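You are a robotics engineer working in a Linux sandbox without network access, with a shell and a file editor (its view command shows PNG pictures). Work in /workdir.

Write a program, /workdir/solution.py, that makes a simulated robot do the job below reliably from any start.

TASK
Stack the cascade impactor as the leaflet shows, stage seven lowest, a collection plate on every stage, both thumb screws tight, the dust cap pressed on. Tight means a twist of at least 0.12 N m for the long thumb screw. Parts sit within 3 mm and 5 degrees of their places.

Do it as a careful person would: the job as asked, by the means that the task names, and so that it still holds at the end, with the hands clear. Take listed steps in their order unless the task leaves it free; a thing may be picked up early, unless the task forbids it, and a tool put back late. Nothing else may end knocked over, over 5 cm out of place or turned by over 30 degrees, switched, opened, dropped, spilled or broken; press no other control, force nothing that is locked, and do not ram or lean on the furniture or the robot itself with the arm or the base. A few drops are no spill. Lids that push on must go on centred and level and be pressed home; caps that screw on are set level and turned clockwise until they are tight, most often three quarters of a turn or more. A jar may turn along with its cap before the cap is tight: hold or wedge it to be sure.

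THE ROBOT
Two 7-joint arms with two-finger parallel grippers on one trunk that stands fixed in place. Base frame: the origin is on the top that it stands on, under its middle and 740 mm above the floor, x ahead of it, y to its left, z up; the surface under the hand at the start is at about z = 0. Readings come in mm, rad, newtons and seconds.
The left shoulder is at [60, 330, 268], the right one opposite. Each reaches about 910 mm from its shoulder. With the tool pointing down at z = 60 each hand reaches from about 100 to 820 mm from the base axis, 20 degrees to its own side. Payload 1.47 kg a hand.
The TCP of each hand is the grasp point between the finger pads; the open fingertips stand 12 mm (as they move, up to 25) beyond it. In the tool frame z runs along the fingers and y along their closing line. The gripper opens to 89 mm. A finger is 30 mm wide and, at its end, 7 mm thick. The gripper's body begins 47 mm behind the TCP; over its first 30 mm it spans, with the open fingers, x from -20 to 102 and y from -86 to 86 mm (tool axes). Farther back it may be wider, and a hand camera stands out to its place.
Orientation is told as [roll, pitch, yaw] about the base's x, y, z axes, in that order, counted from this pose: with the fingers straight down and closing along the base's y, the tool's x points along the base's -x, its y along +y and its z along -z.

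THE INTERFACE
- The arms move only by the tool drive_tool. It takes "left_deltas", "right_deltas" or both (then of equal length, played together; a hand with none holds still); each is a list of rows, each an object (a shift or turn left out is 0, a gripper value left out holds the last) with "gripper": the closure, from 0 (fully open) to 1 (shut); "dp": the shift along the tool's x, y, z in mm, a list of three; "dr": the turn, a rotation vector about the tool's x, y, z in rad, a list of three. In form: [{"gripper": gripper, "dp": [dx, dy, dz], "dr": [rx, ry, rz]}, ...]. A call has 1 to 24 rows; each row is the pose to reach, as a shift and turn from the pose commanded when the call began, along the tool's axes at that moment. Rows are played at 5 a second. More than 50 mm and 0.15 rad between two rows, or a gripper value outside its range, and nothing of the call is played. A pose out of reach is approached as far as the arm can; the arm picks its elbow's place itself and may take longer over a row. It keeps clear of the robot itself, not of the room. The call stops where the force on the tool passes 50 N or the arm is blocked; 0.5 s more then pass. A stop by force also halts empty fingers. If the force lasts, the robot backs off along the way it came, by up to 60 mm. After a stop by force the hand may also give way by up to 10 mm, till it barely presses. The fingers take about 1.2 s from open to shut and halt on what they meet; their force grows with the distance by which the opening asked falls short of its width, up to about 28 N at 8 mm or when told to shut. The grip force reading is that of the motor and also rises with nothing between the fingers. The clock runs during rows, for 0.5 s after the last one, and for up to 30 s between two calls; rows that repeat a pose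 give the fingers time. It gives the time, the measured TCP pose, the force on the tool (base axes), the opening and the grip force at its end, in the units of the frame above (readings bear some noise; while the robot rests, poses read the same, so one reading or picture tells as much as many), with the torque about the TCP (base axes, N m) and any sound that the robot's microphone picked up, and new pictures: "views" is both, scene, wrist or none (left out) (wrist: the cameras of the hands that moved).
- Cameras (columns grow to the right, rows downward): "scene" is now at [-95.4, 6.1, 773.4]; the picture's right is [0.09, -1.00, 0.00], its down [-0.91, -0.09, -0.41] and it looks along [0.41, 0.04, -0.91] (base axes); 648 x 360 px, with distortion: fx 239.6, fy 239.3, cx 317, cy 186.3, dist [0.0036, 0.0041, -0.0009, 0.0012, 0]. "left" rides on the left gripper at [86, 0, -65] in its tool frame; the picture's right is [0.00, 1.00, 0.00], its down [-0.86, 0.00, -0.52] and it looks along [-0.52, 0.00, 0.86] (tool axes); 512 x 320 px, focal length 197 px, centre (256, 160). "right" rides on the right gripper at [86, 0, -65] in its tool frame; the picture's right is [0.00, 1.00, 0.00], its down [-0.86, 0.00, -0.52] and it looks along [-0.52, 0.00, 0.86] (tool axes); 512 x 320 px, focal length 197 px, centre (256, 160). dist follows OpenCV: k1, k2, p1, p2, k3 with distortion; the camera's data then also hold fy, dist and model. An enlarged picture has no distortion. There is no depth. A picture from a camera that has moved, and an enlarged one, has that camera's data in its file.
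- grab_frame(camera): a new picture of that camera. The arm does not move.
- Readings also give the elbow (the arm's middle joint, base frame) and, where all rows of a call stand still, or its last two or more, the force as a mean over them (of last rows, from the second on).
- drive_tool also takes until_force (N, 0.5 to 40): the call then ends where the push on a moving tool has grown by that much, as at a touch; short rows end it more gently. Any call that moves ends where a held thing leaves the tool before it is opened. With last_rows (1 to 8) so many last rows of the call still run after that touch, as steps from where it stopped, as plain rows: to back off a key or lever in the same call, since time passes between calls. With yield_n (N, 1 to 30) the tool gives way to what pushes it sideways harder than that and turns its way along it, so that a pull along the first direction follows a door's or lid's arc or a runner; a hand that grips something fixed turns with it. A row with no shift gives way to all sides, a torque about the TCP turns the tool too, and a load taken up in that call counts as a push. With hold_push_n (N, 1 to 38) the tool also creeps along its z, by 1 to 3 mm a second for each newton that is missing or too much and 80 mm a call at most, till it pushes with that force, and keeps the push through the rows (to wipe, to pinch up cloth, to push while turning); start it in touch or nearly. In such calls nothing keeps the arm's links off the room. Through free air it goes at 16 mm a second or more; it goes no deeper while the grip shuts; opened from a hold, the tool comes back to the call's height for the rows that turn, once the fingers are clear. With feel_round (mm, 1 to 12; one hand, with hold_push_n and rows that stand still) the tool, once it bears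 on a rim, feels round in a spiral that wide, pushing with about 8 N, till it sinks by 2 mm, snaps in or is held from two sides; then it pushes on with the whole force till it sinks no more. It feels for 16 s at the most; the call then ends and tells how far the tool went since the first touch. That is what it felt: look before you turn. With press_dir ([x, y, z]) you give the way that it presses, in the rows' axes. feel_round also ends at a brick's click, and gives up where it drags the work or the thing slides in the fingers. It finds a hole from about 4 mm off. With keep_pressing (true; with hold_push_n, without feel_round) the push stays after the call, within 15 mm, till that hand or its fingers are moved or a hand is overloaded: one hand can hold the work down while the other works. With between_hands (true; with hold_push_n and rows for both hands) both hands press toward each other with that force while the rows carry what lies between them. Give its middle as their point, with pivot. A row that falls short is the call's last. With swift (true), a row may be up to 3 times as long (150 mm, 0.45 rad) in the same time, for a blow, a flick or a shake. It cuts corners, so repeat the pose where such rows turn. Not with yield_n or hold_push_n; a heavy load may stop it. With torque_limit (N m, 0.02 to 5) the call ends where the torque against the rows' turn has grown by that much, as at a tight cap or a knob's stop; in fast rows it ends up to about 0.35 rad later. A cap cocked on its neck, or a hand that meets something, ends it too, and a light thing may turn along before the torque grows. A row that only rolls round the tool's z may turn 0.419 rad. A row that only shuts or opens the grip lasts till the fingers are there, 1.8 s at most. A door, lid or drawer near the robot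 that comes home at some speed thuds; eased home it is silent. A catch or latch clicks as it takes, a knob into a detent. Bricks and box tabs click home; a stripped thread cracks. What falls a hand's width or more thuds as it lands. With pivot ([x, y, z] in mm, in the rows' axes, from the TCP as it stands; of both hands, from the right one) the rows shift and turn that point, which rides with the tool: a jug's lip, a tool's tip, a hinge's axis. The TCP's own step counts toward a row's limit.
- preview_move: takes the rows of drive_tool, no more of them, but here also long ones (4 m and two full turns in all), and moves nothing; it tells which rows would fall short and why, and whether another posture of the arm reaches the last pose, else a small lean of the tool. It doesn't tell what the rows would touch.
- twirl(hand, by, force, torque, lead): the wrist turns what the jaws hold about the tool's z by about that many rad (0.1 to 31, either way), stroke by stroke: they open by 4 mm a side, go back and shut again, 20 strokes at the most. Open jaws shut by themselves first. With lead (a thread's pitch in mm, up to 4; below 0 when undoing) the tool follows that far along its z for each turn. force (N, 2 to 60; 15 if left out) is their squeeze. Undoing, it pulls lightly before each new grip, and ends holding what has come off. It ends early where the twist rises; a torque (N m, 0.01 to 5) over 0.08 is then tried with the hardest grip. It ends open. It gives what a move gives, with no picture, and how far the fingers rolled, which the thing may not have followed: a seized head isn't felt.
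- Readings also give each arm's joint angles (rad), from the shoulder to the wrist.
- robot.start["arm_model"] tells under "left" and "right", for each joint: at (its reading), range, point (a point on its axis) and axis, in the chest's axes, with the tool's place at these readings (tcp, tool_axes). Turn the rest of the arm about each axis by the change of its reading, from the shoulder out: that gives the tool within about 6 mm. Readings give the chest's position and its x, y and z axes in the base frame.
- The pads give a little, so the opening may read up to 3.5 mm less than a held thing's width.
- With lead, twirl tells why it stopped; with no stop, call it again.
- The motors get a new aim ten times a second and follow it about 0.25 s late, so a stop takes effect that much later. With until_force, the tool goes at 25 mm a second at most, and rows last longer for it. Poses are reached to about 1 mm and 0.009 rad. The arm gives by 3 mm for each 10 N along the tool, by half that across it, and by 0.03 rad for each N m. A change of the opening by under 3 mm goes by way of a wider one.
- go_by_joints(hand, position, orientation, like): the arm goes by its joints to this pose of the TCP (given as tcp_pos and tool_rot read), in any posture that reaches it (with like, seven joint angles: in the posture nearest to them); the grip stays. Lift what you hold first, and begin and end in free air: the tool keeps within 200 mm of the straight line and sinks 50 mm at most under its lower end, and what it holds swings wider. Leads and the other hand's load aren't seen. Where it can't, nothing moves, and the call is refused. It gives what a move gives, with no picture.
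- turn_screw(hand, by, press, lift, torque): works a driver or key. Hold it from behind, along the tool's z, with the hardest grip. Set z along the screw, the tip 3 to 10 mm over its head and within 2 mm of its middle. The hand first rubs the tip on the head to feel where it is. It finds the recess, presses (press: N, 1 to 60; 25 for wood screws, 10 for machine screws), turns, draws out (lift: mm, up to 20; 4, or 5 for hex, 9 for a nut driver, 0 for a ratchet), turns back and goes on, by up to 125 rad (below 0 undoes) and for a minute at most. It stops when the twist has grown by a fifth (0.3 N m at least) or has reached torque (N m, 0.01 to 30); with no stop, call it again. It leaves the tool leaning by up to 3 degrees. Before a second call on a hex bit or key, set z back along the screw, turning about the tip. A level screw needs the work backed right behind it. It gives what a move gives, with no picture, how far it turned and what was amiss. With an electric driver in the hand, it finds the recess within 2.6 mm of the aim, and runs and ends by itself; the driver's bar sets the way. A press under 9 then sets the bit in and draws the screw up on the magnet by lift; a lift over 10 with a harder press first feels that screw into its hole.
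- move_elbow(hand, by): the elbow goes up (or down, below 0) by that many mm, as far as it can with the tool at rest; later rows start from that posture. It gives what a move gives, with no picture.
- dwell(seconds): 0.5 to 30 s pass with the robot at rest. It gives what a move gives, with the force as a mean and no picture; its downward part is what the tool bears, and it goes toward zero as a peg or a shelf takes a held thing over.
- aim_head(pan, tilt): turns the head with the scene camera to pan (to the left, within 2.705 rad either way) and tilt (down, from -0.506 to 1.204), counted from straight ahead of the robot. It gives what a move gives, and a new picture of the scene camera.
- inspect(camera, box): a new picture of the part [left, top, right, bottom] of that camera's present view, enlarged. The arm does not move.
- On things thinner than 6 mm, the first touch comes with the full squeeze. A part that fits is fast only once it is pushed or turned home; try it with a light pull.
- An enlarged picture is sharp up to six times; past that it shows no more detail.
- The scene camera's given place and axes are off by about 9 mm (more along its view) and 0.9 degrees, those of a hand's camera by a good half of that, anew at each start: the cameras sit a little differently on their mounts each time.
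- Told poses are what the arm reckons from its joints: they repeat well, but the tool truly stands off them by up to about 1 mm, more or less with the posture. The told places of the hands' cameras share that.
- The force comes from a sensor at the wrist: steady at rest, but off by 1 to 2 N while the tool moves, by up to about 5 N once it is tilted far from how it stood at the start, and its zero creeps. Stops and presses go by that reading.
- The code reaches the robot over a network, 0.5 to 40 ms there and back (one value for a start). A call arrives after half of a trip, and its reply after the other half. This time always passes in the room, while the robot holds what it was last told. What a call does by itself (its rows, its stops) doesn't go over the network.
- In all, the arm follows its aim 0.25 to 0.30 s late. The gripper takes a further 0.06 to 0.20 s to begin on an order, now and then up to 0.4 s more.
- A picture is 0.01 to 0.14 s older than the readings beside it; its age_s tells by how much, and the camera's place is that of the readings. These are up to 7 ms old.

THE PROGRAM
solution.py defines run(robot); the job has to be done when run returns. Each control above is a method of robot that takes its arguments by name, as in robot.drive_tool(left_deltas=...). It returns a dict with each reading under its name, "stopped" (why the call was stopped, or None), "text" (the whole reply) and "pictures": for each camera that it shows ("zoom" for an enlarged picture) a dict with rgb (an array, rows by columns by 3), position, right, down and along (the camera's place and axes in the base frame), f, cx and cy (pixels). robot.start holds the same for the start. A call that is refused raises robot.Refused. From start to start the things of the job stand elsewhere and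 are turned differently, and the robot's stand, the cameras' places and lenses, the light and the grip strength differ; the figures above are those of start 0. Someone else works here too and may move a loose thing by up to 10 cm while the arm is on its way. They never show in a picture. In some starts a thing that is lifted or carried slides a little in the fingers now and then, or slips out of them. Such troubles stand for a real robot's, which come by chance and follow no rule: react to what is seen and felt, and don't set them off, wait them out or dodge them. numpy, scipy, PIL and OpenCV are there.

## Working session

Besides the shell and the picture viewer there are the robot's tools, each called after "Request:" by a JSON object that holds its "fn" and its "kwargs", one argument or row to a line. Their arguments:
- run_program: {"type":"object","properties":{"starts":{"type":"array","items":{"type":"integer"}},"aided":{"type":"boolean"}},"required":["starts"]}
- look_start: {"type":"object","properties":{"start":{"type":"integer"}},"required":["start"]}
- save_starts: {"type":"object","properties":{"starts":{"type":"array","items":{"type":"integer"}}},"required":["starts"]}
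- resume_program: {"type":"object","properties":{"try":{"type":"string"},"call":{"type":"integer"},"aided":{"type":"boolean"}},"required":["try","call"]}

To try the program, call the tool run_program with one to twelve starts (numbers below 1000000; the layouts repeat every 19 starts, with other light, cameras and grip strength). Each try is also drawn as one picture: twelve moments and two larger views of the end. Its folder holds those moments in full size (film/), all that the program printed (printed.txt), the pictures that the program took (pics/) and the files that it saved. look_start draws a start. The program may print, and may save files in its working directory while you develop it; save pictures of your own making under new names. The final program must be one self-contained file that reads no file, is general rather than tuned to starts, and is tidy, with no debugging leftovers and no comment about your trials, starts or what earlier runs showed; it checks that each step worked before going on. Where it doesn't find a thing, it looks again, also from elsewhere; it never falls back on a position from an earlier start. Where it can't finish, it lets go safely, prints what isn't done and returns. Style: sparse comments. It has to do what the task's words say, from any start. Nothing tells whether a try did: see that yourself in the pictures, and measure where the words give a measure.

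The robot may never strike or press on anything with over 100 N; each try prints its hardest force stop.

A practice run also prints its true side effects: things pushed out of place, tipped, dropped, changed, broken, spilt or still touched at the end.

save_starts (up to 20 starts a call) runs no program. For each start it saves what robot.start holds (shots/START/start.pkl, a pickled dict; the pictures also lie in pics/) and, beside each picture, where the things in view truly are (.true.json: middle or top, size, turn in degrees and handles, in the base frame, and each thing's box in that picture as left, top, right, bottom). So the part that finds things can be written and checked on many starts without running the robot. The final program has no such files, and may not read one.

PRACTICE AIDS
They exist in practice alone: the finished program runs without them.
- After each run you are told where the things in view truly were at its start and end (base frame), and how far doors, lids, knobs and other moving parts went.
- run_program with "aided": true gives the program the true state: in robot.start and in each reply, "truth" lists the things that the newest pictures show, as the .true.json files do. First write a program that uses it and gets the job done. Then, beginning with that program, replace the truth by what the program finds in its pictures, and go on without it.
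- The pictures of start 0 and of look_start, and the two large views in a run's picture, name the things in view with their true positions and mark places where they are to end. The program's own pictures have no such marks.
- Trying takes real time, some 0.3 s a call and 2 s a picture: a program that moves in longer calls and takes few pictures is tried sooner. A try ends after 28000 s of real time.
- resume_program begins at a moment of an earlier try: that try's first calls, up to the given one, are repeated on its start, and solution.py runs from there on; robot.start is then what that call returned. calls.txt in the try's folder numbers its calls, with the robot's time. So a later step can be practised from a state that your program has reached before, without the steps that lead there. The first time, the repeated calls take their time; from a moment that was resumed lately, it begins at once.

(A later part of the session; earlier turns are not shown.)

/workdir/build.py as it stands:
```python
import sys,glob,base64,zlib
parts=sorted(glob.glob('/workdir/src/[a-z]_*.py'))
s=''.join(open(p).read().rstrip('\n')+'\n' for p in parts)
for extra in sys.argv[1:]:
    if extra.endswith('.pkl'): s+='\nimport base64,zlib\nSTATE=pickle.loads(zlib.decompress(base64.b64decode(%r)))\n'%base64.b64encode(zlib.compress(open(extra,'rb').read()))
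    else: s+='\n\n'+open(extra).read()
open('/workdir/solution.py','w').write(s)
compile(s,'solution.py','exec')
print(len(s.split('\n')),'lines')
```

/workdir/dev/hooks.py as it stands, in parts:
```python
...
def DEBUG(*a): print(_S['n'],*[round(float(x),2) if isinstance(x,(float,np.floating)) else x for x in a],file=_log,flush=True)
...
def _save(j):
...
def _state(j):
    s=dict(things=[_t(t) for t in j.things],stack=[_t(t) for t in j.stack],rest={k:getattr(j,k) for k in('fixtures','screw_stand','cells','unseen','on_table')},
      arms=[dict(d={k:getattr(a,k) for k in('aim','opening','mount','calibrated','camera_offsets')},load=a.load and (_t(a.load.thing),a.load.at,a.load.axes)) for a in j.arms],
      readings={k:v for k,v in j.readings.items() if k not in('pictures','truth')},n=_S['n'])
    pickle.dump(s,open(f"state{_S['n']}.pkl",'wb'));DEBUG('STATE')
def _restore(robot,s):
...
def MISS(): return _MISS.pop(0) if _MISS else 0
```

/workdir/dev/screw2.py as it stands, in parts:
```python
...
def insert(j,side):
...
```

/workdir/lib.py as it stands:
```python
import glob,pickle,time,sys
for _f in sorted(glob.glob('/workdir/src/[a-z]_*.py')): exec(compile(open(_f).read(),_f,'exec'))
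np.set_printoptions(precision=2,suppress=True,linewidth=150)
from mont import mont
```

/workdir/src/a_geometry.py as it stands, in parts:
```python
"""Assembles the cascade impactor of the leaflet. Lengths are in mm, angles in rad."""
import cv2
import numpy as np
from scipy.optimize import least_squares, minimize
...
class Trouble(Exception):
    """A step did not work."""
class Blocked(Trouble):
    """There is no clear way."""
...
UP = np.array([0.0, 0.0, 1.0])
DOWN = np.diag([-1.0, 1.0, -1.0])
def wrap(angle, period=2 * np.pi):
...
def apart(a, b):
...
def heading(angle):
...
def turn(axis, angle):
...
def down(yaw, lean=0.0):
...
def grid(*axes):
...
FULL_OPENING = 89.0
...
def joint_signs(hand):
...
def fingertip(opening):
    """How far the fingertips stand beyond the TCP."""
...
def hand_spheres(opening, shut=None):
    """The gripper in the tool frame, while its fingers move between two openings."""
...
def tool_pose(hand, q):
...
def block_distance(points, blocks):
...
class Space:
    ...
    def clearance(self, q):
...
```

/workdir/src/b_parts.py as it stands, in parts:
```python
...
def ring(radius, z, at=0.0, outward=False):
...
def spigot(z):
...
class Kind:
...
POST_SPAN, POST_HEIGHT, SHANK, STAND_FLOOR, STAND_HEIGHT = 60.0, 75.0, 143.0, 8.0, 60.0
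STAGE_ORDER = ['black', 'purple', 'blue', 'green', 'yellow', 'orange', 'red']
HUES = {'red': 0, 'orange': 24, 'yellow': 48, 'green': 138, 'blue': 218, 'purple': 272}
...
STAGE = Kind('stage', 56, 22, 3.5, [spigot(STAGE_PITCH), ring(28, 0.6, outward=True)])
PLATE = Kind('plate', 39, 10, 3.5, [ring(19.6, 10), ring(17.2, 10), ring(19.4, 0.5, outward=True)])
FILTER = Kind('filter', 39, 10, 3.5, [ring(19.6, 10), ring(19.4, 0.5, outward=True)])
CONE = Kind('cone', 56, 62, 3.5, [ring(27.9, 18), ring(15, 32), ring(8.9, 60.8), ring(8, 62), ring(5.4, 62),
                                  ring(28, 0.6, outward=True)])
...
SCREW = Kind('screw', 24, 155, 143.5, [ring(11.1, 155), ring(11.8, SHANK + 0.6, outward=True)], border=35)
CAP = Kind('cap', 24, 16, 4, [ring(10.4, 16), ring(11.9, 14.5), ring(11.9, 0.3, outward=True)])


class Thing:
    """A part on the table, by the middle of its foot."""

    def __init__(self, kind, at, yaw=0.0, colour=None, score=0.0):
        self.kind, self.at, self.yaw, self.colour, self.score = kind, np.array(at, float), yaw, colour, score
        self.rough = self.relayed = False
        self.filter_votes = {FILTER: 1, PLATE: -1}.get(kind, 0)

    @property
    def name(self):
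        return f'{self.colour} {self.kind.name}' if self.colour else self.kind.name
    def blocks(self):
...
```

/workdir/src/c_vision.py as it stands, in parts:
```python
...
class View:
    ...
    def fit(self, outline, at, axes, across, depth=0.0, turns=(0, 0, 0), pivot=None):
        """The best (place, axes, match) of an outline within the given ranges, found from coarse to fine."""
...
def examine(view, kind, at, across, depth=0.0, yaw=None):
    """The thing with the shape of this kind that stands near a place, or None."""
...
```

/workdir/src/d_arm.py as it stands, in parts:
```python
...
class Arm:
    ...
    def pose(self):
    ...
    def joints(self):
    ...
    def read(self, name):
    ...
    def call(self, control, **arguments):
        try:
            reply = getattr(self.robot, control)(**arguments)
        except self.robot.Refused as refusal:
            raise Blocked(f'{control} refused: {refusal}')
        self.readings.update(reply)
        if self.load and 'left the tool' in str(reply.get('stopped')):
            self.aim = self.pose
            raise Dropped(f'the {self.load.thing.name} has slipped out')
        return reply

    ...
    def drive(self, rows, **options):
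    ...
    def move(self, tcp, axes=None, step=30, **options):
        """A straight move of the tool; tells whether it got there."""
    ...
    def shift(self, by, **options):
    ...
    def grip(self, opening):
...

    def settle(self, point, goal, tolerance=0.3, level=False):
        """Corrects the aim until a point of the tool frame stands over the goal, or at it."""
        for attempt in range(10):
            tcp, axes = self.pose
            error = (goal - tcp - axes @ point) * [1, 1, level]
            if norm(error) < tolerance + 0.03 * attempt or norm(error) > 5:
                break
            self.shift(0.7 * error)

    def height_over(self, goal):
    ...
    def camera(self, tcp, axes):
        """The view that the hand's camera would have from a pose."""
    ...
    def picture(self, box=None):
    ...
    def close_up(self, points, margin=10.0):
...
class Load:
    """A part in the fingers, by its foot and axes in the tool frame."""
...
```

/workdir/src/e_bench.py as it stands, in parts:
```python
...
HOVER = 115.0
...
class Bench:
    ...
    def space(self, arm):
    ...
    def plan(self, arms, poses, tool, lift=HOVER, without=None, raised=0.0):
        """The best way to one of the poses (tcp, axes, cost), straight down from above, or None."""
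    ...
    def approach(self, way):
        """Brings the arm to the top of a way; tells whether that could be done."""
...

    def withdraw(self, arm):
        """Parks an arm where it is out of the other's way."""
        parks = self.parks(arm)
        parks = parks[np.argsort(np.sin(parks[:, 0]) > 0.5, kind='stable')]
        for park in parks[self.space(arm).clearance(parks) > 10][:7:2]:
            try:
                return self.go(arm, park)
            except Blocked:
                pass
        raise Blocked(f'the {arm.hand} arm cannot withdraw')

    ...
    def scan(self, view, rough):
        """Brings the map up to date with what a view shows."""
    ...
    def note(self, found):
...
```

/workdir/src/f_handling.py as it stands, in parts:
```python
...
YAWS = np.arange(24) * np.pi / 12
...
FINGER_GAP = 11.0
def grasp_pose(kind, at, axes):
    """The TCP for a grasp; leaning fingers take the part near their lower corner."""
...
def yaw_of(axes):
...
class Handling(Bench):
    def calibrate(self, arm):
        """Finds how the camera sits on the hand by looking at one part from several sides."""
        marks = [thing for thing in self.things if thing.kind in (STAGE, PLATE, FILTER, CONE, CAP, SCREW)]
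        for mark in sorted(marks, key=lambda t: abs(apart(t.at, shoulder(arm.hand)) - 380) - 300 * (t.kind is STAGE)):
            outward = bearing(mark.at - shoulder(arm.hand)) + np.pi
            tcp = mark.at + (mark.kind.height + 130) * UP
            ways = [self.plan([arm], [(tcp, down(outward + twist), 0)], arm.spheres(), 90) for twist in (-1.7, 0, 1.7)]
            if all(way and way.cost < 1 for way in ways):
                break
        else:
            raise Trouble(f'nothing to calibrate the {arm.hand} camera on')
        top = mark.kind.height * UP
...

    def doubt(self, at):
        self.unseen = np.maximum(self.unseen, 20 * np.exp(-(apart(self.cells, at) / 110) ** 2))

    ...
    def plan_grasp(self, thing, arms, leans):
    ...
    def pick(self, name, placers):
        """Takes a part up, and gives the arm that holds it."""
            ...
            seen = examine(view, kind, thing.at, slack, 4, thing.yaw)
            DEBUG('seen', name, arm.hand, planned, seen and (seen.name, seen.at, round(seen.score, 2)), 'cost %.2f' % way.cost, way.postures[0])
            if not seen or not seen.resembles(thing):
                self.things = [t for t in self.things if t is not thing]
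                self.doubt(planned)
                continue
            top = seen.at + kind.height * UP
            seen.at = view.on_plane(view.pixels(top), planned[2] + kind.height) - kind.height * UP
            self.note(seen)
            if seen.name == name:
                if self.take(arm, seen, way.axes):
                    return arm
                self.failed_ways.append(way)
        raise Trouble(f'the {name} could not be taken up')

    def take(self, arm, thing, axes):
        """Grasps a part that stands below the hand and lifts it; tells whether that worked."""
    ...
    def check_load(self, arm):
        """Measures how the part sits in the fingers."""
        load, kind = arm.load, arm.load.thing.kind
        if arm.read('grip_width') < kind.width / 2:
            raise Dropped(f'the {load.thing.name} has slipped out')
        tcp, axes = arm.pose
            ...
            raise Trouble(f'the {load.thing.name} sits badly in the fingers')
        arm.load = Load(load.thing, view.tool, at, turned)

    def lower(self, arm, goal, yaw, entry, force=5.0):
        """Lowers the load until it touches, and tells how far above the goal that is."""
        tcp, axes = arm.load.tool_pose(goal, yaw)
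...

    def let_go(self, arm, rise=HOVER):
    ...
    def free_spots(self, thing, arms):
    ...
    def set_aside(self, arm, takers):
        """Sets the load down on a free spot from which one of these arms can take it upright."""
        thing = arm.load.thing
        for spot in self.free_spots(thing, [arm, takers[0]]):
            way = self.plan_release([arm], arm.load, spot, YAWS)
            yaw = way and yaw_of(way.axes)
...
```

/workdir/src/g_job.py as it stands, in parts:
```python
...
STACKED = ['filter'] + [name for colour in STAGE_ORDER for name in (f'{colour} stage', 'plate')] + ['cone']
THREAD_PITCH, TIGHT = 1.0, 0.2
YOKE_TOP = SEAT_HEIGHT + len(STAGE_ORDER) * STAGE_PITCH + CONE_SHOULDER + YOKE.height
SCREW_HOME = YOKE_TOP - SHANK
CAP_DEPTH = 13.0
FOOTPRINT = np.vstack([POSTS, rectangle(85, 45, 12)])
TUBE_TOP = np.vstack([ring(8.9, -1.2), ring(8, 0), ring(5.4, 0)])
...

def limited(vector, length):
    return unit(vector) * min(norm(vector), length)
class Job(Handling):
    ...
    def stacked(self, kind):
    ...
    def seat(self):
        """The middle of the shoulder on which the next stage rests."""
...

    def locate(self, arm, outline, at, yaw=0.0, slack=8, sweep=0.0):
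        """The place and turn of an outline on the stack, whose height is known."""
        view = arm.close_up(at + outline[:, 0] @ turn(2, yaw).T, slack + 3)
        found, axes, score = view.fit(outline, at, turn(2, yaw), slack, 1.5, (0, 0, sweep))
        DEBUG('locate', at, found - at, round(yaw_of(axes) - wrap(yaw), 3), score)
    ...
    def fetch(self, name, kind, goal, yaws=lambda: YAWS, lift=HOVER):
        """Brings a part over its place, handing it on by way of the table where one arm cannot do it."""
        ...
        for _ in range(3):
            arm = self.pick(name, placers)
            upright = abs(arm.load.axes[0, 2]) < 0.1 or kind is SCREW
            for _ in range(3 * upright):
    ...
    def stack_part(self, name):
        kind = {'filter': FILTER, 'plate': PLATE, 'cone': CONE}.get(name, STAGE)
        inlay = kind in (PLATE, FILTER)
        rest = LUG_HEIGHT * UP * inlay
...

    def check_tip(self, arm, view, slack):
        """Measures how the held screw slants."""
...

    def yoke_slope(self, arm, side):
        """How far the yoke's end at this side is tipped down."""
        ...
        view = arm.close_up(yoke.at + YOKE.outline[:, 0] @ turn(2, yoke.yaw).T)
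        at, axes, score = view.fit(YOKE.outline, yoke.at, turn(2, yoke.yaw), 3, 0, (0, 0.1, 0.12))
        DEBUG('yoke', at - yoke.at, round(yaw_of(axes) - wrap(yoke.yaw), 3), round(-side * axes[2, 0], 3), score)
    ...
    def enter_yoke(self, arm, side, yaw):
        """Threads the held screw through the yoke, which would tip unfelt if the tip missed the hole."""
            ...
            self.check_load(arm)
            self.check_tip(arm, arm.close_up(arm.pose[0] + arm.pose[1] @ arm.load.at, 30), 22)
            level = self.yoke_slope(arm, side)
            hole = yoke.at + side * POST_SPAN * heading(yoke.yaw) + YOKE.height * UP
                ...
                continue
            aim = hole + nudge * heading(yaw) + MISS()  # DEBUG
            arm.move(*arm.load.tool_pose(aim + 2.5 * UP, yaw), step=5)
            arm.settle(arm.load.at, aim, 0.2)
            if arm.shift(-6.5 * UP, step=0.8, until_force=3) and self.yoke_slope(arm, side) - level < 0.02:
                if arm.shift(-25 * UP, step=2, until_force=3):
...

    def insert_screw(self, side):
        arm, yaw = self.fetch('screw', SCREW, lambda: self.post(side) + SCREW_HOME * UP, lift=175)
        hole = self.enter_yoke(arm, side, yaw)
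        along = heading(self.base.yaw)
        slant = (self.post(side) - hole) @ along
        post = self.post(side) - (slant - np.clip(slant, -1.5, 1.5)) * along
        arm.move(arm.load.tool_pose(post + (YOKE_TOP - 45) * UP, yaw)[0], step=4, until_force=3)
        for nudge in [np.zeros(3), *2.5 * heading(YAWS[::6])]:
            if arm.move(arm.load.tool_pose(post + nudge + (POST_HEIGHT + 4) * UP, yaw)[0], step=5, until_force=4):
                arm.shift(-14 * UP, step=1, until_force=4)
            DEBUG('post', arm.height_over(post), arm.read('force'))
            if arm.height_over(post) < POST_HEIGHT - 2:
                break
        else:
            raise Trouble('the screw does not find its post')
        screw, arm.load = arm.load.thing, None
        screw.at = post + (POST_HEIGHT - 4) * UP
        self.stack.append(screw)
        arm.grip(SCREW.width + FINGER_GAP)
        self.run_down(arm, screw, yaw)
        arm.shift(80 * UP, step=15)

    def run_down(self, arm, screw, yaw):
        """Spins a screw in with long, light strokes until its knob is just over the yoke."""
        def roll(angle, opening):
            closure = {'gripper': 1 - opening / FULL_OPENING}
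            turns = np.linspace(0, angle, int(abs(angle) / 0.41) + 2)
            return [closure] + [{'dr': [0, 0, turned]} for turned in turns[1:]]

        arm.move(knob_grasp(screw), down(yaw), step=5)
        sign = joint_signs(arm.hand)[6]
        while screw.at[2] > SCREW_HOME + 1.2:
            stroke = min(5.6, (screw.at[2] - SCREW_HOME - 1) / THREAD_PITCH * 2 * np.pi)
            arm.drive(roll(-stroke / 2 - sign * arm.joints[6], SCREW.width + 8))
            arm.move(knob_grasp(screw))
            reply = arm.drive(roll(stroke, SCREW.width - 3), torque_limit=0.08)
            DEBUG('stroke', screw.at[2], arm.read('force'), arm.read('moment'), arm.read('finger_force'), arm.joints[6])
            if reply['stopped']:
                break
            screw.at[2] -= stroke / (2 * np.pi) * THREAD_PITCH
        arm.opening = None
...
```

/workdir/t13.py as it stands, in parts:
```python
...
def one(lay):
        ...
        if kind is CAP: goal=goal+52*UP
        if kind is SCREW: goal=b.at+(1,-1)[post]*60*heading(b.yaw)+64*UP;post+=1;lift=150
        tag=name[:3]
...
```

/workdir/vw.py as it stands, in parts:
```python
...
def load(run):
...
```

Request:
{"fn": "resume_program", "kwargs": {
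  "try": "014_start80",
  "call": 525,
  "aided": true
}}

```text
start 80: the program ran to its end; ended at 1092 s after 211 calls; force stops 0; side effects: none; picture: runs/020_start80/film.png
truly, at the start (base frame, mm): impactor base middle [260.0, 164.0, 38.0], turned -130.0 degrees; backup filter middle [124.0, -14.0, 5.0], turned -28.0 degrees; black jet stage middle [401.0, 248.0, 11.0], turned 133.0 degrees; collection plate middle [195.0, -81.0, 5.0], turned 147.0 degrees; purple jet stage middle [349.0, 413.0, 11.0], turned -138.0 degrees; collection plate middle [233.0, -156.0, 5.0], turned 33.0 degrees; blue jet stage middle [267.0, 349.0, 11.0], turned -28.0 degrees; collection plate middle [285.0, -95.0, 5.0], turned -43.0 degrees; green jet stage middle [204.0, 285.0, 11.0], turned -132.0 degrees; collection plate middle [441.0, 190.0, 5.0], turned 157.0 degrees; yellow jet stage middle [567.0, 165.0, 11.0], turned -66.0 degrees; collection plate middle [114.0, 237.0, 5.0], turned -11.0 degrees; orange jet stage middle [443.0, 347.0, 11.0], turned 134.0 degrees; collection plate middle [121.0, -121.0, 5.0], turned -43.0 degrees; red jet stage middle [621.0, 386.0, 11.0], turned -5.0 degrees; collection plate middle [35.0, 177.0, 5.0], turned -84.0 degrees
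truly, at the end (base frame, mm): impactor base middle [260.0, 164.0, 38.0], turned -130.0 degrees; black jet stage middle [258.0, 166.0, 45.0], turned 88.0 degrees; purple jet stage middle [258.0, 166.0, 63.0], turned 132.0 degrees; blue jet stage middle [259.0, 167.0, 81.0], turned -133.0 degrees; green jet stage middle [259.0, 167.0, 99.0], turned -177.0 degrees; yellow jet stage middle [259.0, 167.0, 117.0], turned -126.0 degrees; orange jet stage middle [259.0, 167.0, 135.0], turned 89.0 degrees; red jet stage middle [259.0, 166.0, 153.0], turned -50.0 degrees; inlet cone middle [259.0, 166.0, 191.0], turned -142.0 degrees; clamp yoke middle [258.0, 165.0, 197.0], turned -130.0 degrees; long thumb screw middle [219.0, 119.0, 143.0], turned 178.0 degrees; long thumb screw middle [296.0, 211.0, 143.0], turned -167.0 degrees; dust cap middle [259.0, 166.0, 219.0], turned 7.0 degrees; leaflet middle [570.0, -53.0, 133.0], turned -135.0 degrees
cpu 40
```

```bash
cd /workdir; cut -c1-260 runs/020_start80/debug.txt | grep -v "preview_move\|seen screw" | sed "s/the commanded pose.*//; s/(' base'[^)]*)//" | awk '/stroke /{n++; if(n%3!=1) next} {print}'
```

```text
552 grip True 23.5 28.4 [0.  0.8 0.1] [0.71 0.16 0.28]
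557 load [ -0.31   0.   168.7 ] [ -1.27   0.24 169.68] 0.61 [ -2.13   0.24 169.82] -0.01 0.61
558 tip [ -0.97  -0.58 169.68] 0.45
559 yoke [1.15 1.48 0.  ] -0.0 -0.01 0.46
561 tip [ -0.98  -0.42 169.68] 0.41
561 hole [299.15 213.63 203.  ] 0.37
574 yoke [-0.08  0.07  0.05] 0.0 0.1 0.39
576 load [ -0.98  -0.42 169.68] [ -0.66  -0.42 169.29] 0.59 [ -1.91  -0.42 169.47] -0.01 0.6
577 tip [ -0.8   -0.39 169.29] 0.44
578 yoke [0.7  0.84 0.  ] -0.0 -0.01 0.42
580 tip [ -0.81  -0.44 169.29] 0.42
580 hole [298.89 213.02 203.  ] 0.39
588 yoke [1.11 1.23 0.  ] -0.0 -0.01 0.37
592    * drive_tool right stopped in row 10 (right hand): the force on the tool changed by as much as was asked; 
592 post 70.71 [0.2 1.1 0.1]
597 stroke 71.0 [-2.4 -0.3 -0.2] [-0.06  0.04  0.  ] 6.4 2.71
606 stroke 68.33 [-3.1 -0.7  0. ] [-0.04  0.09  0.01] 5.1 2.8
615    * drive_tool right stopped in row 15 (right hand): the torque grew by the amount asked; 
615 stroke 65.65 [-0.5  1.   0. ] [-0.08  0.02 -0.06] 7.2 2.49
618 T  ('screw', -23, -182, -107, 1, 8, 163) ('screw', 296, 211, -156, 0, 65, 220) ('t cap', 268, 11, -11, 0, 0, 15)
630 grip True 24.0 28.5 [-0.2  0.4 -0.2] [ 0.21 -0.46  0.28]
636 load [  0.85   0.   168.7 ] [ -0.66   0.33 169.95] 0.58 [ -0.16   0.33 169.95] 0.0 0.58
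637 tip [  2.34  -1.74 169.95] 0.44
638 yoke [-0.24 -0.83  0.  ] -0.01 0.03 0.52
640 tip [  2.45  -1.65 169.91] 0.41
640 hole [220.07 119.68 203.  ] 0.49
653 yoke [-0.34 -1.22  0.01] 0.0 0.05 0.52
657    * drive_tool right stopped in row 13 (right hand): the force on the tool changed by as much as was asked; 
657 post 69.87 [-0.2  0.6  0.1]
668 stroke 69.22 [ 0.4  1.  -0.5] [ 0.    0.03 -0.03] 7.1 2.8
677 stroke 66.54 [ 0.   1.4 -0.2] [-0.03 -0.04 -0.02] 7.0 2.8
680    * drive_tool right stopped in row 13 (right hand): the torque grew by the amount asked; 
683 T  (' cone', 259, 166, -142, 0, 160, 222) (' yoke', 258, 165, -130, 0, 192, 203) ('screw', 219, 119, -162, 0, 65, 220) ('screw', 296, 211, -156, 0, 65, 220) ('t cap', 268, 11, -11, 0, 0, 15)
688 knob [219.46 119.22  65.65] (array([219.65, 118.95,  65.65]), 0.5740845799446106)
690    * twirl left fingers rolled: 0.175 | strokes: 2 | stopped: the twist at the wrist rose to the torque asked for
690 twirl the twist at the wrist rose to the torque asked for ['stopped', 'text', 'time', 'chest position', 'chest axes', 'head pan, tilt', 'fingers rolled', 'strokes', 'truth', 'pictures']
693 T  (' cone', 259, 166, -142, 0, 160, 222) (' yoke', 258, 165, -130, 0, 192, 203) ('screw', 219, 119, 178, 0, 65, 220) ('screw', 296, 211, -156, 0, 65, 220) ('t cap', 268, 11, -11, 0, 0, 15)
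696 knob [297.46 212.27  65.65] (array([296.98, 211.42,  65.65]), 0.6884918212890625)
698    * twirl right fingers rolled: 0.017 | strokes: 2 | stopped: the twist at the wrist rose to the torque asked for
698 twirl the twist at the wrist rose to the torque asked for ['stopped', 'text', 'time', 'chest position', 'chest axes', 'head pan, tilt', 'fingers rolled', 'strokes', 'truth', 'pictures']
701 T  ('screw', 219, 119, 178, 0, 65, 220) ('screw', 296, 211, -167, 0, 65, 220) ('t cap', 268, 11, -11, 0, 0, 15)
707 seen cap right [267.65  10.89   0.  ] ('cap', array([268.83,  11.76,   0.22]), 0.64) cost 0.32 [ 1.12  0.17 -0.09  2.51  0.04  0.46  0.21]
713 grip True 24.0 27.9 [0.2 0.3 0.1] [-0.06  0.01 -0.12]
717 load [ 0.13  0.   28.8 ] [-0.07  0.24 28.92] 0.47 [-1.99  0.32 30.31] -0.02 0.48
718 locate [259.24 166.31 222.  ] [0.72 0.14 1.29] 0.0 0.66
726    * drive_tool right stopped in row 24 (right hand): the force on the tool changed by as much as was asked; 
726 cap 1.69 [ 0.  -0.2  0.7]
727 T  (' cone', 259, 166, -142, 0, 160, 222) (' yoke', 258, 166, -130, 0, 192, 203) ('screw', 219, 119, 178, 0, 65, 220) ('screw', 296, 211, -167, 0, 65, 220) ('t cap', 259, 166, 4, 0, 212, 227)
728    * drive_tool right heard: snap
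728 cap 10 0.59 [-1.9 -4.2 11.2]
729 T  (' cone', 259, 167, -142, 0, 160, 222) (' yoke', 258, 166, -130, 0, 192, 203) ('screw', 219, 119, 178, 0, 65, 220) ('screw', 296, 211, -167, 0, 65, 220) ('t cap', 259, 167, 4, 0, 211, 226)
730 cap 20 -6.31 [-0.7 -2.7 16.4]
731 T  (' cone', 259, 167, -142, 0, 160, 222) (' yoke', 258, 166, -131, 0, 192, 203) ('screw', 219, 119, 178, 0, 65, 220) ('screw', 296, 211, -167, 0, 65, 220) ('t cap', 259, 167, 5, 0, 211, 226)
732 cap 30 -11.0 [-3.1 -7.2 29.9]
733 T  (' cone', 259, 167, -142, 0, 160, 222) (' yoke', 258, 166, -131, 0, 192, 203) ('screw', 219, 119, 178, 0, 65, 220) ('screw', 296, 211, -167, 0, 65, 220) ('t cap', 259, 167, 7, 0, 211, 226)
736 locate [259.96 166.44 210.29] [-0.28  0.17  1.5 ] 0.0 0.63
```

```bash
cd /workdir && ls runs/020_start80/film runs/020_start80/pics | head -40; ls pics tmp | head -60; OMP_NUM_THREADS=1 python3 vw.py '020_start80' 574 588 638 653 688 696 718 736
```

```text
runs/020_start80/film:
00_713s.png
01_754s.png
02_754s.png
03_797s.png
04_840s.png
05_885s.png
06_885s.png
07_932s.png
08_985s.png
09_1041s.png
10_1041s.png
11_1092s.png

runs/020_start80/pics:
581_left.json
581_left.png
582_zoom.json
582_zoom.png
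586_left.json
586_left.png
587_zoom.json
587_zoom.png
592_left.json
592_left.png
593_zoom.json
593_zoom.png
599_right.json
599_right.png
600_zoom.json
600_zoom.png
612_zoom.json
612_zoom.png
613_zoom.json
613_zoom.png
614_zoom.json
614_zoom.png
616_zoom.json
616_zoom.png
629_zoom.json
pics:

tmp:
a.png
b.png
det.pkl
feat.pkl
m.png
m15.npy
m2.png
maps.pkl
maps_new.pkl
maps_old.pkl
plan.txt
sc0.png
sc12.png
sc18.png
sc6.png
```

View /workdir/tmp/m.png

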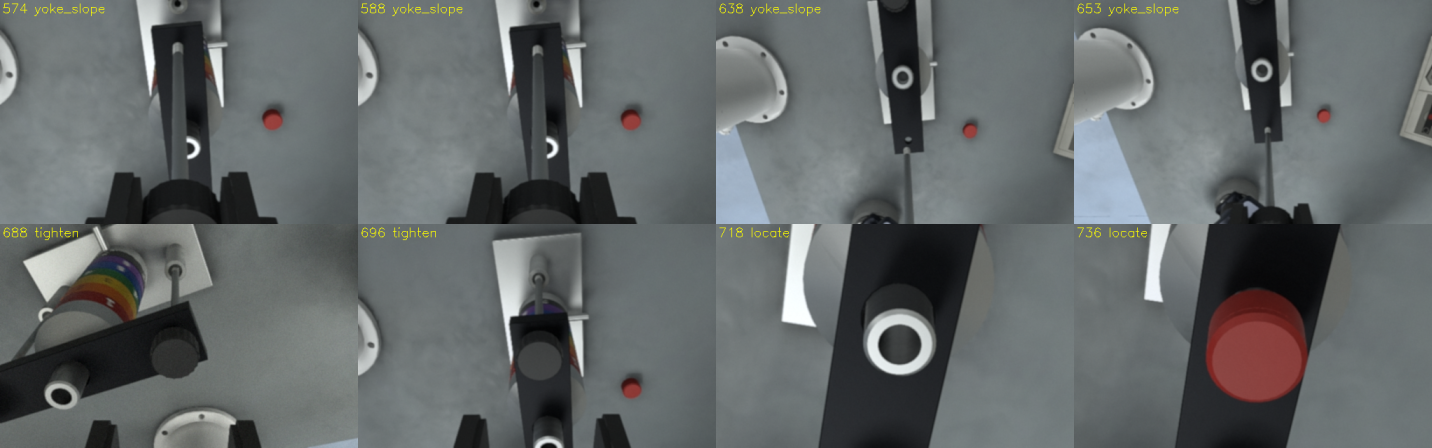

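View /workdir/runs/020_start80/film.png

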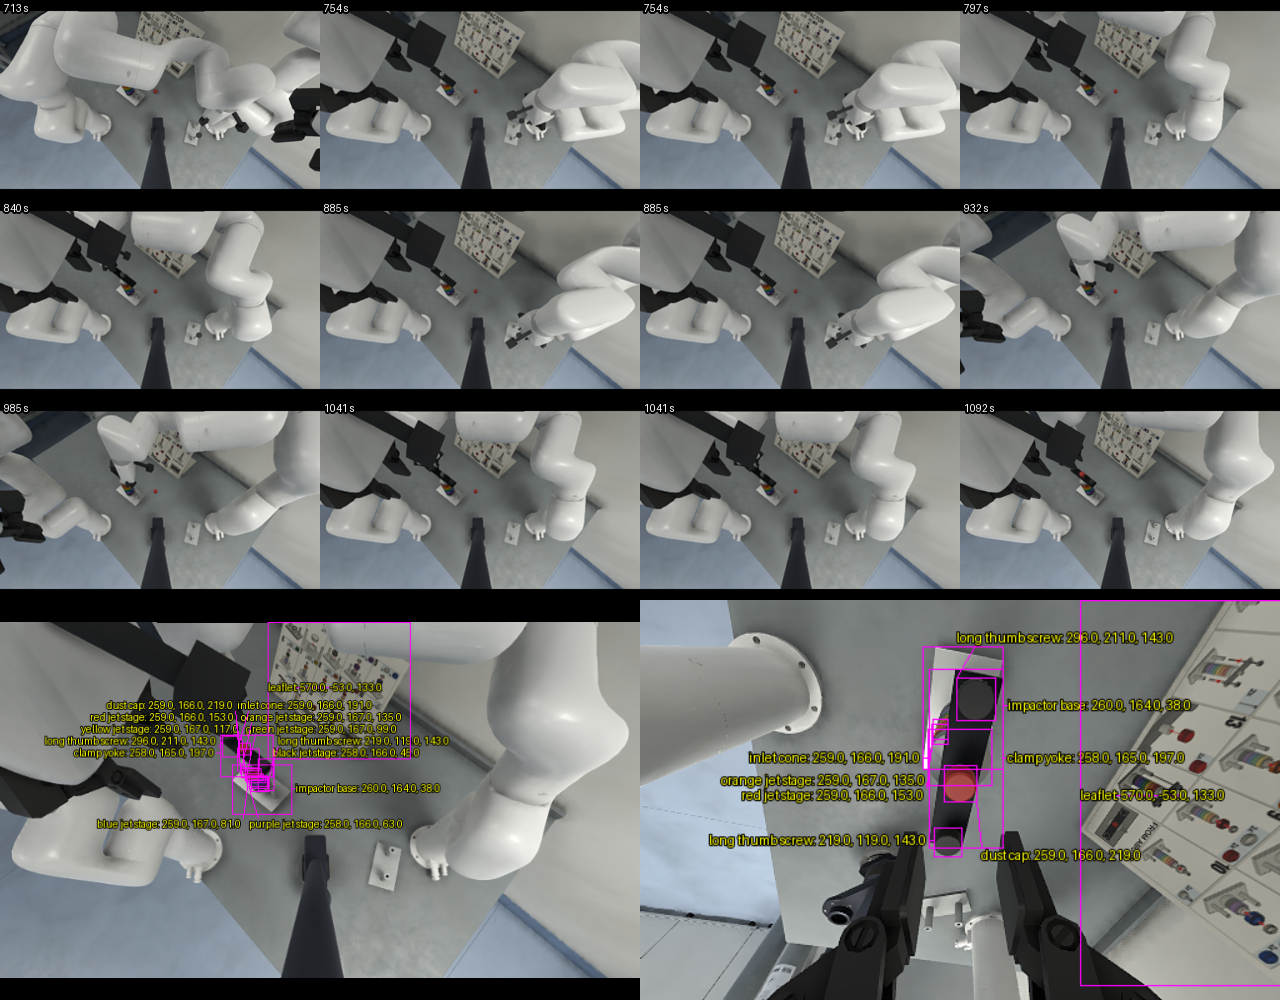

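```bash
cd /workdir && cat > ed.py <<'E'
def edit(p,*pairs):
    p='/workdir/'+p;s=open(p).read()
    for a,b in pairs:
        assert a in s,(p,a)
        s=s.replace(a,b)
    open(p,'w').write(s)
def swap(p,start,end,new):
    p='/workdir/'+p;s=open(p).read();a=s.index(start);b=s.index(end,a+1) if end else len(s)
    open(p,'w').write(s[:a]+new+s[b:])
E
python3 - <<'E'
from ed import *
edit('src/g_job.py',
("THREAD_PITCH, TIGHT = 1.0, 0.2\n","THREAD_PITCH, TIGHT = 1.0, 0.18\n"),
("SCREW_HOME = YOKE_TOP - SHANK\nCAP_DEPTH = 13.0\n","SCREW_START, SCREW_HOME, CAP_DEPTH = 71.0, 65.3, 11.0\n"),
("slack=8, sweep=0.0):","slack=8, sweep=0.0, depth=1.5):"),
("slack, 1.5, (0, 0, sweep))","slack, depth, (0, 0, sweep))"),
("- level < 0.02:","- level < 0.045:"),
("3, 0, (0, 0.1, 0.12))","3, 0, (0, 0.12, 0.12))"),
("            aim = hole + nudge * heading(yaw) + MISS()  # DEBUG\n","            aim = hole + nudge * heading(yaw)\n"),
("            arm = self.pick(name, placers)\n","            arm = next((arm for arm in self.arms if arm.load), None) or self.pick(name, placers)\n"))
swap('src/g_job.py',"    def insert_screw(",None,'''    def insert_screw(self, side):
        arm, yaw = self.fetch('screw', SCREW, lambda: self.post(side) + SCREW_HOME * UP, lift=170)
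        hole = self.enter_yoke(arm, side, yaw)
        along = heading(self.base.yaw)
        slant = (self.post(side) - hole) @ along
        post = self.post(side) - (slant - np.clip(slant, -1.5, 1.5)) * along
        arm.move(arm.load.tool_pose(post + (YOKE_TOP - 45) * UP, yaw)[0], step=4, until_force=3)
        for aim in [post, *(post + 2.5 * heading(YAWS[::6]))]:
            if arm.move(arm.load.tool_pose(aim + (POST_HEIGHT + 4) * UP, yaw)[0], step=5, until_force=4):
                arm.shift(-14 * UP, step=1, until_force=4)
            DEBUG('post', arm.height_over(post), arm.read('force'))
            if abs(arm.height_over(post) - SCREW_START + 0.5) < 2.6:
                break
            arm.shift(max(POST_HEIGHT + 4 - arm.height_over(post), 3) * UP, step=3)
        else:
            raise Trouble('the screw does not find its post')
        screw, arm.load = Thing(SCREW, aim + SCREW_START * UP), None
        self.stack.append(screw)
        arm.grip(SCREW.width + FINGER_GAP)
        arm.move(grasp_pose(SCREW, screw.at, DOWN), down(yaw), step=5)
        self.run_down(arm, screw)
        arm.shift(80 * UP, step=15)

    def run_down(self, arm, screw):
        """Spins a screw in with long, light strokes until it is nearly home."""
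        while screw.at[2] > SCREW_HOME + 0.5:
            stroke = min(5.6, (screw.at[2] - SCREW_HOME - 0.3) / THREAD_PITCH * 2 * np.pi)
            arm.roll(-stroke / 2 - joint_signs(arm.hand)[6] * arm.joints[6], SCREW.width + 8)
            if not arm.roll(stroke, SCREW.width - 3, torque_limit=0.08):
                break
            screw.at[2] -= stroke / (2 * np.pi) * THREAD_PITCH
            arm.grip(SCREW.width + 8)
            arm.move(grasp_pose(SCREW, screw.at, DOWN))
        DEBUG('run down to', screw.at[2])
        arm.grip(SCREW.width + FINGER_GAP)

    def tighten(self, side):
        screw = min(self.stacked(SCREW), key=lambda thing: apart(thing.at, self.post(side)))
        arm = self.reach(lambda: self.plan_grasp(screw, self.arms, [0.0]))
        arm.grip(SCREW.width + FINGER_GAP)
        seen = examine(arm.close_up(screw.at + SCREW.outline[:, 0], SCREW.border), SCREW, screw.at, 10)
        DEBUG('knob', screw.at, seen and (seen.at, seen.score))
        if seen and apart(seen.at, screw.at) < 4:
            screw.at = seen.at
        tcp = grasp_pose(SCREW, screw.at, DOWN)
        if not (arm.move(tcp + 20 * UP, step=15) and arm.move(tcp, step=4, until_force=5)):
            raise Trouble('the knob is not where it should be')
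        for torque in (TIGHT, TIGHT, 0.8 * TIGHT, 0.8 * TIGHT):
            if arm.twirl(11.0, torque):
                break
            arm.move(tcp)
        else:
            raise Trouble('the screw does not get tight')
        arm.grip(SCREW.width + FINGER_GAP)
        arm.shift(80 * UP, step=15)
        self.check_home(arm, side)

    def check_home(self, arm, side):
        """A knob that is not down on the yoke seems shifted away from the camera."""
        cone = self.stacked(CONE)[0]
        tube = self.locate(arm, TUBE_TOP, cone.at + CONE.height * UP, depth=0)[0]
        home = self.post(side) + SCREW_HOME * UP + (tube - cone.at) * [1, 1, 0]
        view = arm.close_up(home + SCREW.outline[:, 0], SCREW.border)
        at = view.fit(SCREW.outline, home, np.eye(3), 10)[0]
        ray = at + SCREW.height * UP - view.position
        DEBUG('home', at - home, 'proud', -(at - home)[:2] @ ray[:2] / (ray[:2] @ ray[:2]) * ray[2])

    def press_cap(self):
        cone = self.stacked(CONE)[0]
        arm, yaw = self.fetch('cap', CAP, lambda: cone.at + (CONE.height - CAP_DEPTH) * UP)
        for _ in range(4):
            self.check_load(arm)
            goal = self.locate(arm, TUBE_TOP, cone.at + CONE.height * UP, depth=0)[0] - CAP_DEPTH * UP
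            gap = self.lower(arm, goal, yaw, CAP_DEPTH + 3)
            DEBUG('cap', gap, arm.read('force'))
            if gap < CAP_DEPTH / 2:
                break
            arm.shift((HOVER - gap) * UP, step=15)
        else:
            raise Trouble('the cap does not go over the tube')
        cap = self.let_go(arm, 30)
        cap.at = goal
        self.stack.append(cap)
        arm.grip(4)
        top = goal + (CAP.height + fingertip(4)) * UP
        arm.move(top + 4 * UP, down(yaw))
        arm.shift(-9 * UP, step=1, until_force=4)
        reply = arm.drive([{}] * 10, hold_push_n=22)
        DEBUG('pressed', arm.pose[0] - top, arm.read('force'))
        arm.shift(HOVER * UP, step=15)
        arm.grip(50)
        self.locate(arm, CAP.outline, goal, depth=0)

    def review_stack(self, name):
        """Looks whether the stack is still in its place, and whether the next part has come to lie on it."""
        base, cones = self.base, self.stacked(CONE)
        outline, top = (TUBE_TOP, cones[0].at + CONE.height * UP) if cones else (spigot(0), self.seat())
        poses = [(top + 150 * UP, down(yaw), 0) for yaw in YAWS]
        arm = self.reach(lambda: self.plan([a for a in self.arms if a.calibrated], poses, hand_spheres(FULL_OPENING), 0))
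        arm.grip(FULL_OPENING)
        outline = np.vstack([outline + np.outer([1, 0, 0], top[2] * UP), FOOTPRINT])
        view = arm.picture()
        fits = [view.fit(outline, base.at + by, turn(2, base.yaw), 16, 0, (0, 0, 0.5))
                for by in grid(*[np.arange(-105, 106, 30)] * 2, [0])]
        at, axes, score = max(fits, key=lambda fit: fit[2])
        DEBUG('review', base.at, at, base.yaw, yaw_of(axes), score)
        if score > 0.2 and apart(at, base.at) > 3:
            twist, origin = wrap(yaw_of(axes) - base.yaw), base.at
            for thing in self.stack + [base]:
                thing.at, thing.yaw = at + turn(2, twist) @ (thing.at - origin), thing.yaw + twist
        self.scan(view, False)
        if name in STACKED:
            kind = kind_of(name)
            at = self.seat() + 3 * UP
            seen = examine(arm.close_up(at + kind.outline[:, 0], 25), kind, at, 20, 2)
            DEBUG('on top', seen and (seen.name, seen.at, seen.score))
            if seen and seen.name == name and seen.score > 0.3:
                seen.relayed = True
                self.things.append(seen)

    def free_hands(self):
        """Lifts the hands clear, and puts down what they still hold."""
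        for arm in self.arms:
            arm.aim = arm.pose
            if arm.load and arm.call('dwell', seconds=1.5) and not arm.holds():
                arm.load = None
                self.doubt(arm.pose[0])
            if not arm.load and arm.opening < 30:
                arm.grip(min(arm.read('grip_width') + FINGER_GAP, FULL_OPENING))
            for _ in range(5):
                if self.space(arm).clearance(arm.joints)[0] < 10 and arm.pose[0][2] < 400 or arm.pose[0][2] < 130:
                    arm.shift(45 * UP, step=5)
        for arm in self.arms:
            if arm.load:
                self.set_aside(arm, self.arms)

    def attempt(self, name, step):
        done = len(self.stack)
        for trial in range(6):
            try:
                if trial:
                    self.free_hands()
                    if any(arm.calibrated for arm in self.arms):
                        self.review_stack(name)
                return len(self.stack) > done or step()
            except Trouble as trouble:
                print(f'{name}: {trouble}')
                DEBUG('TROUBLE', name, trouble)
        raise Trouble('gave up after six attempts')

    def steps(self):
        return ([(name, partial(self.stack_part, name)) for name in STACKED] + [('yoke', self.fit_yoke)]
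                + [('screw', partial(self.insert_screw, side)) for side in (1, -1)]
                + [('tightening', partial(self.tighten, side)) for side in (-1, 1)] + [('cap', self.press_cap)])


def run(robot):
    job = Job(robot)
    steps = [('survey', job.survey)] + job.steps()
    try:
        while steps:
            job.attempt(*steps[0])
            del steps[0]
            DEBUG(_state(job))
        print('The impactor is assembled.')
    except Trouble as trouble:
        print(f"Stopped: {trouble}. Not done: {', '.join(name for name, _ in steps)}.")
        job.give_up()
''')
edit('src/g_job.py',
("        kind = {'filter': FILTER, 'plate': PLATE, 'cone': CONE}.get(name, STAGE)\n","        kind = kind_of(name)\n"),
("def limited(","def kind_of(name):\n    return {'filter': FILTER, 'plate': PLATE, 'cone': CONE}.get(name, STAGE)\n\n\ndef limited("),
("    def steps(self):",'''    def give_up(self):
        try:
            self.free_hands()
        except Trouble as trouble:
            print(f'A part stays in the hand: {trouble}.')

    def steps(self):'''))
edit('src/a_geometry.py',("import cv2\n","from functools import partial\n\nimport cv2\n"))
edit('src/d_arm.py',
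("    def settle(",'''    def holds(self):
        return self.read('grip_width') > self.load.thing.kind.width / 2

    def roll(self, angle, opening, **options):
        """Sets the fingers and turns about the tool's axis; tells whether the turn was completed."""
        rows = [{'dr': [0, 0, turned]} for turned in np.linspace(0, angle, int(abs(angle) / 0.41) + 2)[1:]]
        if opening != self.opening:
            self.opening = opening
            rows.insert(0, {'gripper': 1 - opening / FULL_OPENING})
        tcp = self.aim[0]
        if self.drive(rows, **options)['stopped']:
            self.aim = tcp, self.pose[1]
            return False
        return True

    def twirl(self, angle, torque):
        """Turns a knob on; tells whether the twist rose to the torque."""
        reply = self.call('twirl', hand=self.hand, by=angle, lead=THREAD_PITCH, torque=torque)
        self.aim, self.opening = self.pose, float(self.read('grip_width'))
        return 'torque asked' in str(reply['stopped'])

    def settle('''),
("if self.load and 'left the tool'","if self.load and control != 'dwell' and 'left the tool'"))
edit('src/g_job.py',("THREAD_PITCH, TIGHT = 1.0, 0.18\n","TIGHT = 0.18\n"))
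edit('src/b_parts.py',("STAGE_ORDER =","THREAD_PITCH = 1.0\nSTAGE_ORDER ="),("Kind('cap', 24, 16, 4, [ring(10.4, 16), ring(11.9, 14.5),","Kind('cap', 24, 15.4, 4, [ring(10.4, 15.4), ring(11.9, 14),"))
edit('src/e_bench.py',("    def withdraw(",'''    def reach(self, planner):
        """Brings an arm to the top of a way that the planner gives, and gives that arm."""
        for _ in range(4):
            way = planner()
            if way and self.approach(way):
                return way.arm
        raise Blocked('no hand gets there')

    def withdraw('''))
edit('src/f_handling.py',
("        if arm.read('grip_width') < kind.width / 2:\n","        if not arm.holds():\n"),
('''            self.note(seen)
            if seen.name == name:
                if self.take(arm, seen, way.axes):
''','''            self.note(seen)
            if thing in self.things:
                self.things[self.things.index(thing)] = seen
            if seen.name == name:
                if self.take(arm, seen, way.axes):
'''),
('''        thing = arm.load.thing
        for spot in self.free_spots(thing, [arm, takers[0]]):
''','''        thing = arm.load.thing
        for spot in [thing.at] * 2 if thing.kind is SCREW else self.free_spots(thing, [arm, takers[0]]):
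'''))
E
cat > dev/full.py <<'E'
_run=run;_J=[]
_init=Job.__init__
def _i(self,robot): _init(self,robot);_J.append(self)
Job.__init__=_i
def side_view(j):
    b=j.base;poses=[(b.at+190*heading(a)+190*UP,down(a+np.pi,-0.75),0) for a in b.yaw+np.array([1.2,1.57,1.9,-1.2,-1.57,-1.9])]
    arm=j.reach(lambda:j.plan(j.arms,poses,hand_spheres(89),0));arm.grip(89)
    arm.close_up(b.at+grid([-60,60],[-60,60],[0,230]));arm.close_up(b.at+grid([-50,50],[-50,50],[205]))
def run(robot):
    try:
        _run(robot)
        j=_J[0];r=j.call('grab_frame',camera=min(j.arms,key=lambda a:apart(a.pose[0],j.base.at)).hand)
        DEBUG('END',*[(t['name'][:3],*map(int,t['centre'][:2]),t['tilt'],int(t['foot_top_z'][0])) for t in sorted(r.get('truth',[]),key=lambda t:t['foot_top_z'][0])])
        if SIDE_VIEW: side_view(j)
    except Exception: print(traceback.format_exc()[-500:])
    _save(None)
SIDE_VIEW=True
E
sed -i "s/;DEBUG('STATE')/;return 'STATE'/" dev/hooks.py
python3 build.py dev/hooks.py dev/full.py; sed -n '/def pick/,/def take/p' src/f_handling.py; sed -n '/def set_aside/,$p' src/f_handling.py
```

```text
1830 lines
    def pick(self, name, placers):
        """Takes a part up, and gives the arm that holds it."""
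        for _ in range(9):
            base = self.find('base')[0]
            thing, way = self.choose(sorted(self.find(name), key=lambda t: (not t.relayed, apart(t.at, base.at))), placers)
            arm, kind, planned = way.arm, thing.kind, thing.at.copy()
            if not arm.calibrated:
                self.calibrate(arm)
                continue
            if not self.approach(way):
                continue
            arm.grip(max(kind.width + FINGER_GAP, 50))
            self.scan(arm.picture(), False)
            thing = min(self.named(name) or [thing], key=lambda t: apart(t.at, planned))
            if apart(thing.at, planned) > 25:
                continue
            slack = 22 if thing.rough else 8
            view = arm.close_up(thing.at + kind.outline[:, 0] @ turn(2, thing.yaw).T, slack + kind.border)
            seen = examine(view, kind, thing.at, slack, 4, thing.yaw)
            DEBUG('seen', name, arm.hand, planned, seen and (seen.name, seen.at, round(seen.score, 2)), 'cost %.2f' % way.cost, way.postures[0])
            if not seen or not seen.resembles(thing):
                self.things = [t for t in self.things if t is not thing]
                self.doubt(planned)
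                continue
            top = seen.at + kind.height * UP
            seen.at = view.on_plane(view.pixels(top), planned[2] + kind.height) - kind.height * UP
            self.note(seen)
            if thing in self.things:
                self.things[self.things.index(thing)] = seen
            if seen.name == name:
                if self.take(arm, seen, way.axes):
                    return arm
                self.failed_ways.append(way)
        raise Trouble(f'the {name} could not be taken up')

    def take(self, arm, thing, axes):
    def set_aside(self, arm, takers):
        """Sets the load down on a free spot from which one of these arms can take it upright."""
        thing = arm.load.thing
        for spot in [thing.at] * 2 if thing.kind is SCREW else self.free_spots(thing, [arm, takers[0]]):
            way = self.plan_release([arm], arm.load, spot, YAWS)
            yaw = way and yaw_of(way.axes)
            if not way or not self.plan_grasp(Thing(thing.kind, spot, yaw), takers, LEANS[0]):
                continue
            if not self.approach(way):
                continue
            self.scan(arm.picture(), False)
            if block_distance(spot - 20 * UP, self.blocks()) < thing.kind.length / 2 + 4:
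                continue
            self.check_load(arm)
            gap = self.lower(arm, spot, yaw, 4)
            DEBUG('aside', spot, gap)
            if gap > 4:
                arm.shift(HOVER * UP)
                continue
            self.let_go(arm)
            thing.at, thing.yaw, thing.relayed = spot.copy(), yaw, True
            self.things.append(thing)
            return
        raise Blocked(f'no free spot for the {thing.name}')
```

```bash
cd /workdir && python3 - <<'E'
from ed import *
s=open('src/g_job.py').read()
tip=s[s.index("    def check_tip("):s.index("    def yoke_slope(")]
outl=s[s.index("FOOTPRINT ="):s.index("\n\ndef kind_of")]
edit('src/g_job.py',(tip,''),(outl,''),
("            self.check_tip(arm, arm.close_up(arm.pose[0] + arm.pose[1] @ arm.load.at, 30), 22)\n",""),
("    def press_cap(self):\n        cone","    def put_cap(self):\n        cone"),
("+ [('cap', self.press_cap)])","\n                + [('cap', self.put_cap), ('pressing the cap', self.press_cap)])"),
("for side in (-1, 1)] \n","for side in (-1, 1)]\n"),
('''            if arm.load:
                self.set_aside(arm, self.arms)
''','''            if arm.load and arm.load.thing.kind is not keep:
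                self.set_aside(arm, self.arms)
'''),
("    def free_hands(self):","    def free_hands(self, keep=None):"),
("                    self.free_hands()\n","                    self.free_hands(keep=SCREW)\n"),
('''        except Trouble as trouble:
            print(f'A part stays in the hand: {trouble}.')
''','''        except Trouble:
            for arm in self.arms:
                if arm.load:
                    arm.load = None
                    arm.shift(-arm.pose[0][2] * UP, step=5, until_force=3)
                    arm.grip(FULL_OPENING)
                    arm.shift(HOVER * UP)
'''))
swap('src/g_job.py',"            if gap < CAP_DEPTH / 2:","    def review_stack(",'''            if gap < CAP_DEPTH / 2:
                cap = self.let_go(arm)
                cap.at = goal
                return self.stack.append(cap)
            arm.shift((HOVER - gap) * UP, step=15)
        raise Trouble('the cap does not go over the tube')

    def press_cap(self):
        cap = self.stacked(CAP)[0]
        arm = self.reach(lambda: self.plan_grasp(cap, self.arms, [0.0]))
        arm.grip(50)
        top = self.locate(arm, CAP.outline, cap.at, depth=0)[0] + (CAP.height + fingertip(4)) * UP
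        arm.grip(4)
        if arm.move(top + 30 * UP, step=15) and arm.move(top + 4 * UP, step=5, until_force=4):
            arm.shift(-9 * UP, step=1, until_force=4)
            arm.drive([{}] * 10, hold_push_n=22)
        proud, push = arm.pose[0][2] - top[2], arm.read('force')[2]
        DEBUG('pressed', arm.pose[0] - top, arm.read('force'))
        arm.shift(HOVER * UP, step=15)
        if abs(proud) > 3 or push < 15:
            raise Trouble('the cap is not home')

''')
edit('src/b_parts.py',("\n\nclass Thing:",outl+"\n\nclass Thing:"))
edit('src/f_handling.py',("    def lower(",tip+"    def lower("),
('''        arm.load = Load(load.thing, view.tool, at, turned)
''','''        arm.load = Load(load.thing, view.tool, at, turned)
        if kind is SCREW:
            self.check_tip(arm, arm.close_up(at, 30), 22)
'''),
("            if block_distance(spot - 20 * UP, self.blocks()) < thing.kind.length / 2 + 4:","            if not spot[2] and block_distance(spot - 20 * UP, self.blocks()) < thing.kind.length / 2 + 4:"),
("            gap = self.lower(arm, spot, yaw, 4)","            gap = self.lower(arm, spot, yaw, STAND_HEIGHT if thing.kind is SCREW else 4)"))
edit('src/e_bench.py',('''    def reach(self, planner):
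        """Brings an arm to the top of a way that the planner gives, and gives that arm."""
        for _ in range(4):
            way = planner()
            if way and self.approach(way):
                return way.arm
        raise Blocked('no hand gets there')

''',''))
edit('src/f_handling.py',("    def doubt(",'''    def reach(self, planner):
        """Brings an arm to the top of a way that the planner gives, and gives that arm."""
        for _ in range(5):
            way = planner()
            if way and not way.arm.calibrated:
                self.calibrate(way.arm)
            elif way and self.approach(way):
                return way.arm
        raise Blocked('no hand gets there')

    def doubt('''),
("        marks = [thing for thing in self.things if thing.kind in (STAGE, PLATE, FILTER, CONE, CAP, SCREW)]\n",
 "        marks = [thing for thing in self.things + self.stack[-3:] if thing.kind in (CAP, SCREW)]\n        marks += [thing for thing in self.things if thing.kind in (STAGE, PLATE, FILTER, CONE)]\n"))
E
python3 build.py dev/hooks.py dev/full.py; sed -i 's/lift=150/lift=170/' t13.py; time OMP_NUM_THREADS=1 timeout 570 python3 t13.py 2>&1 | cut -c1-330
```

```text
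1844 lines
multiprocessing.pool.RemoteTraceback: 
"""
Traceback (most recent call last):
  File "/workdir/t13.py", line 25, in one
    for name in STEPS:
                ^^^^^
NameError: name 'STEPS' is not defined
"""

The above exception was the direct cause of the following exception:

Traceback (most recent call last):
  File "/workdir/t13.py", line 59, in <module>
    with Pool(2) as p: p.map(one,[int(x) for x in sys.argv[1:]] or sorted(M),1)
                       ~~~~~^^^^^^^^^^^^^^^^^^^^^^^^^^^^^^^^^^^^^^^^^^^^^^^^^^^
NameError: name 'STEPS' is not defined
real	0m1.310s
user	0m1.112s
sys	0m0.580s
```

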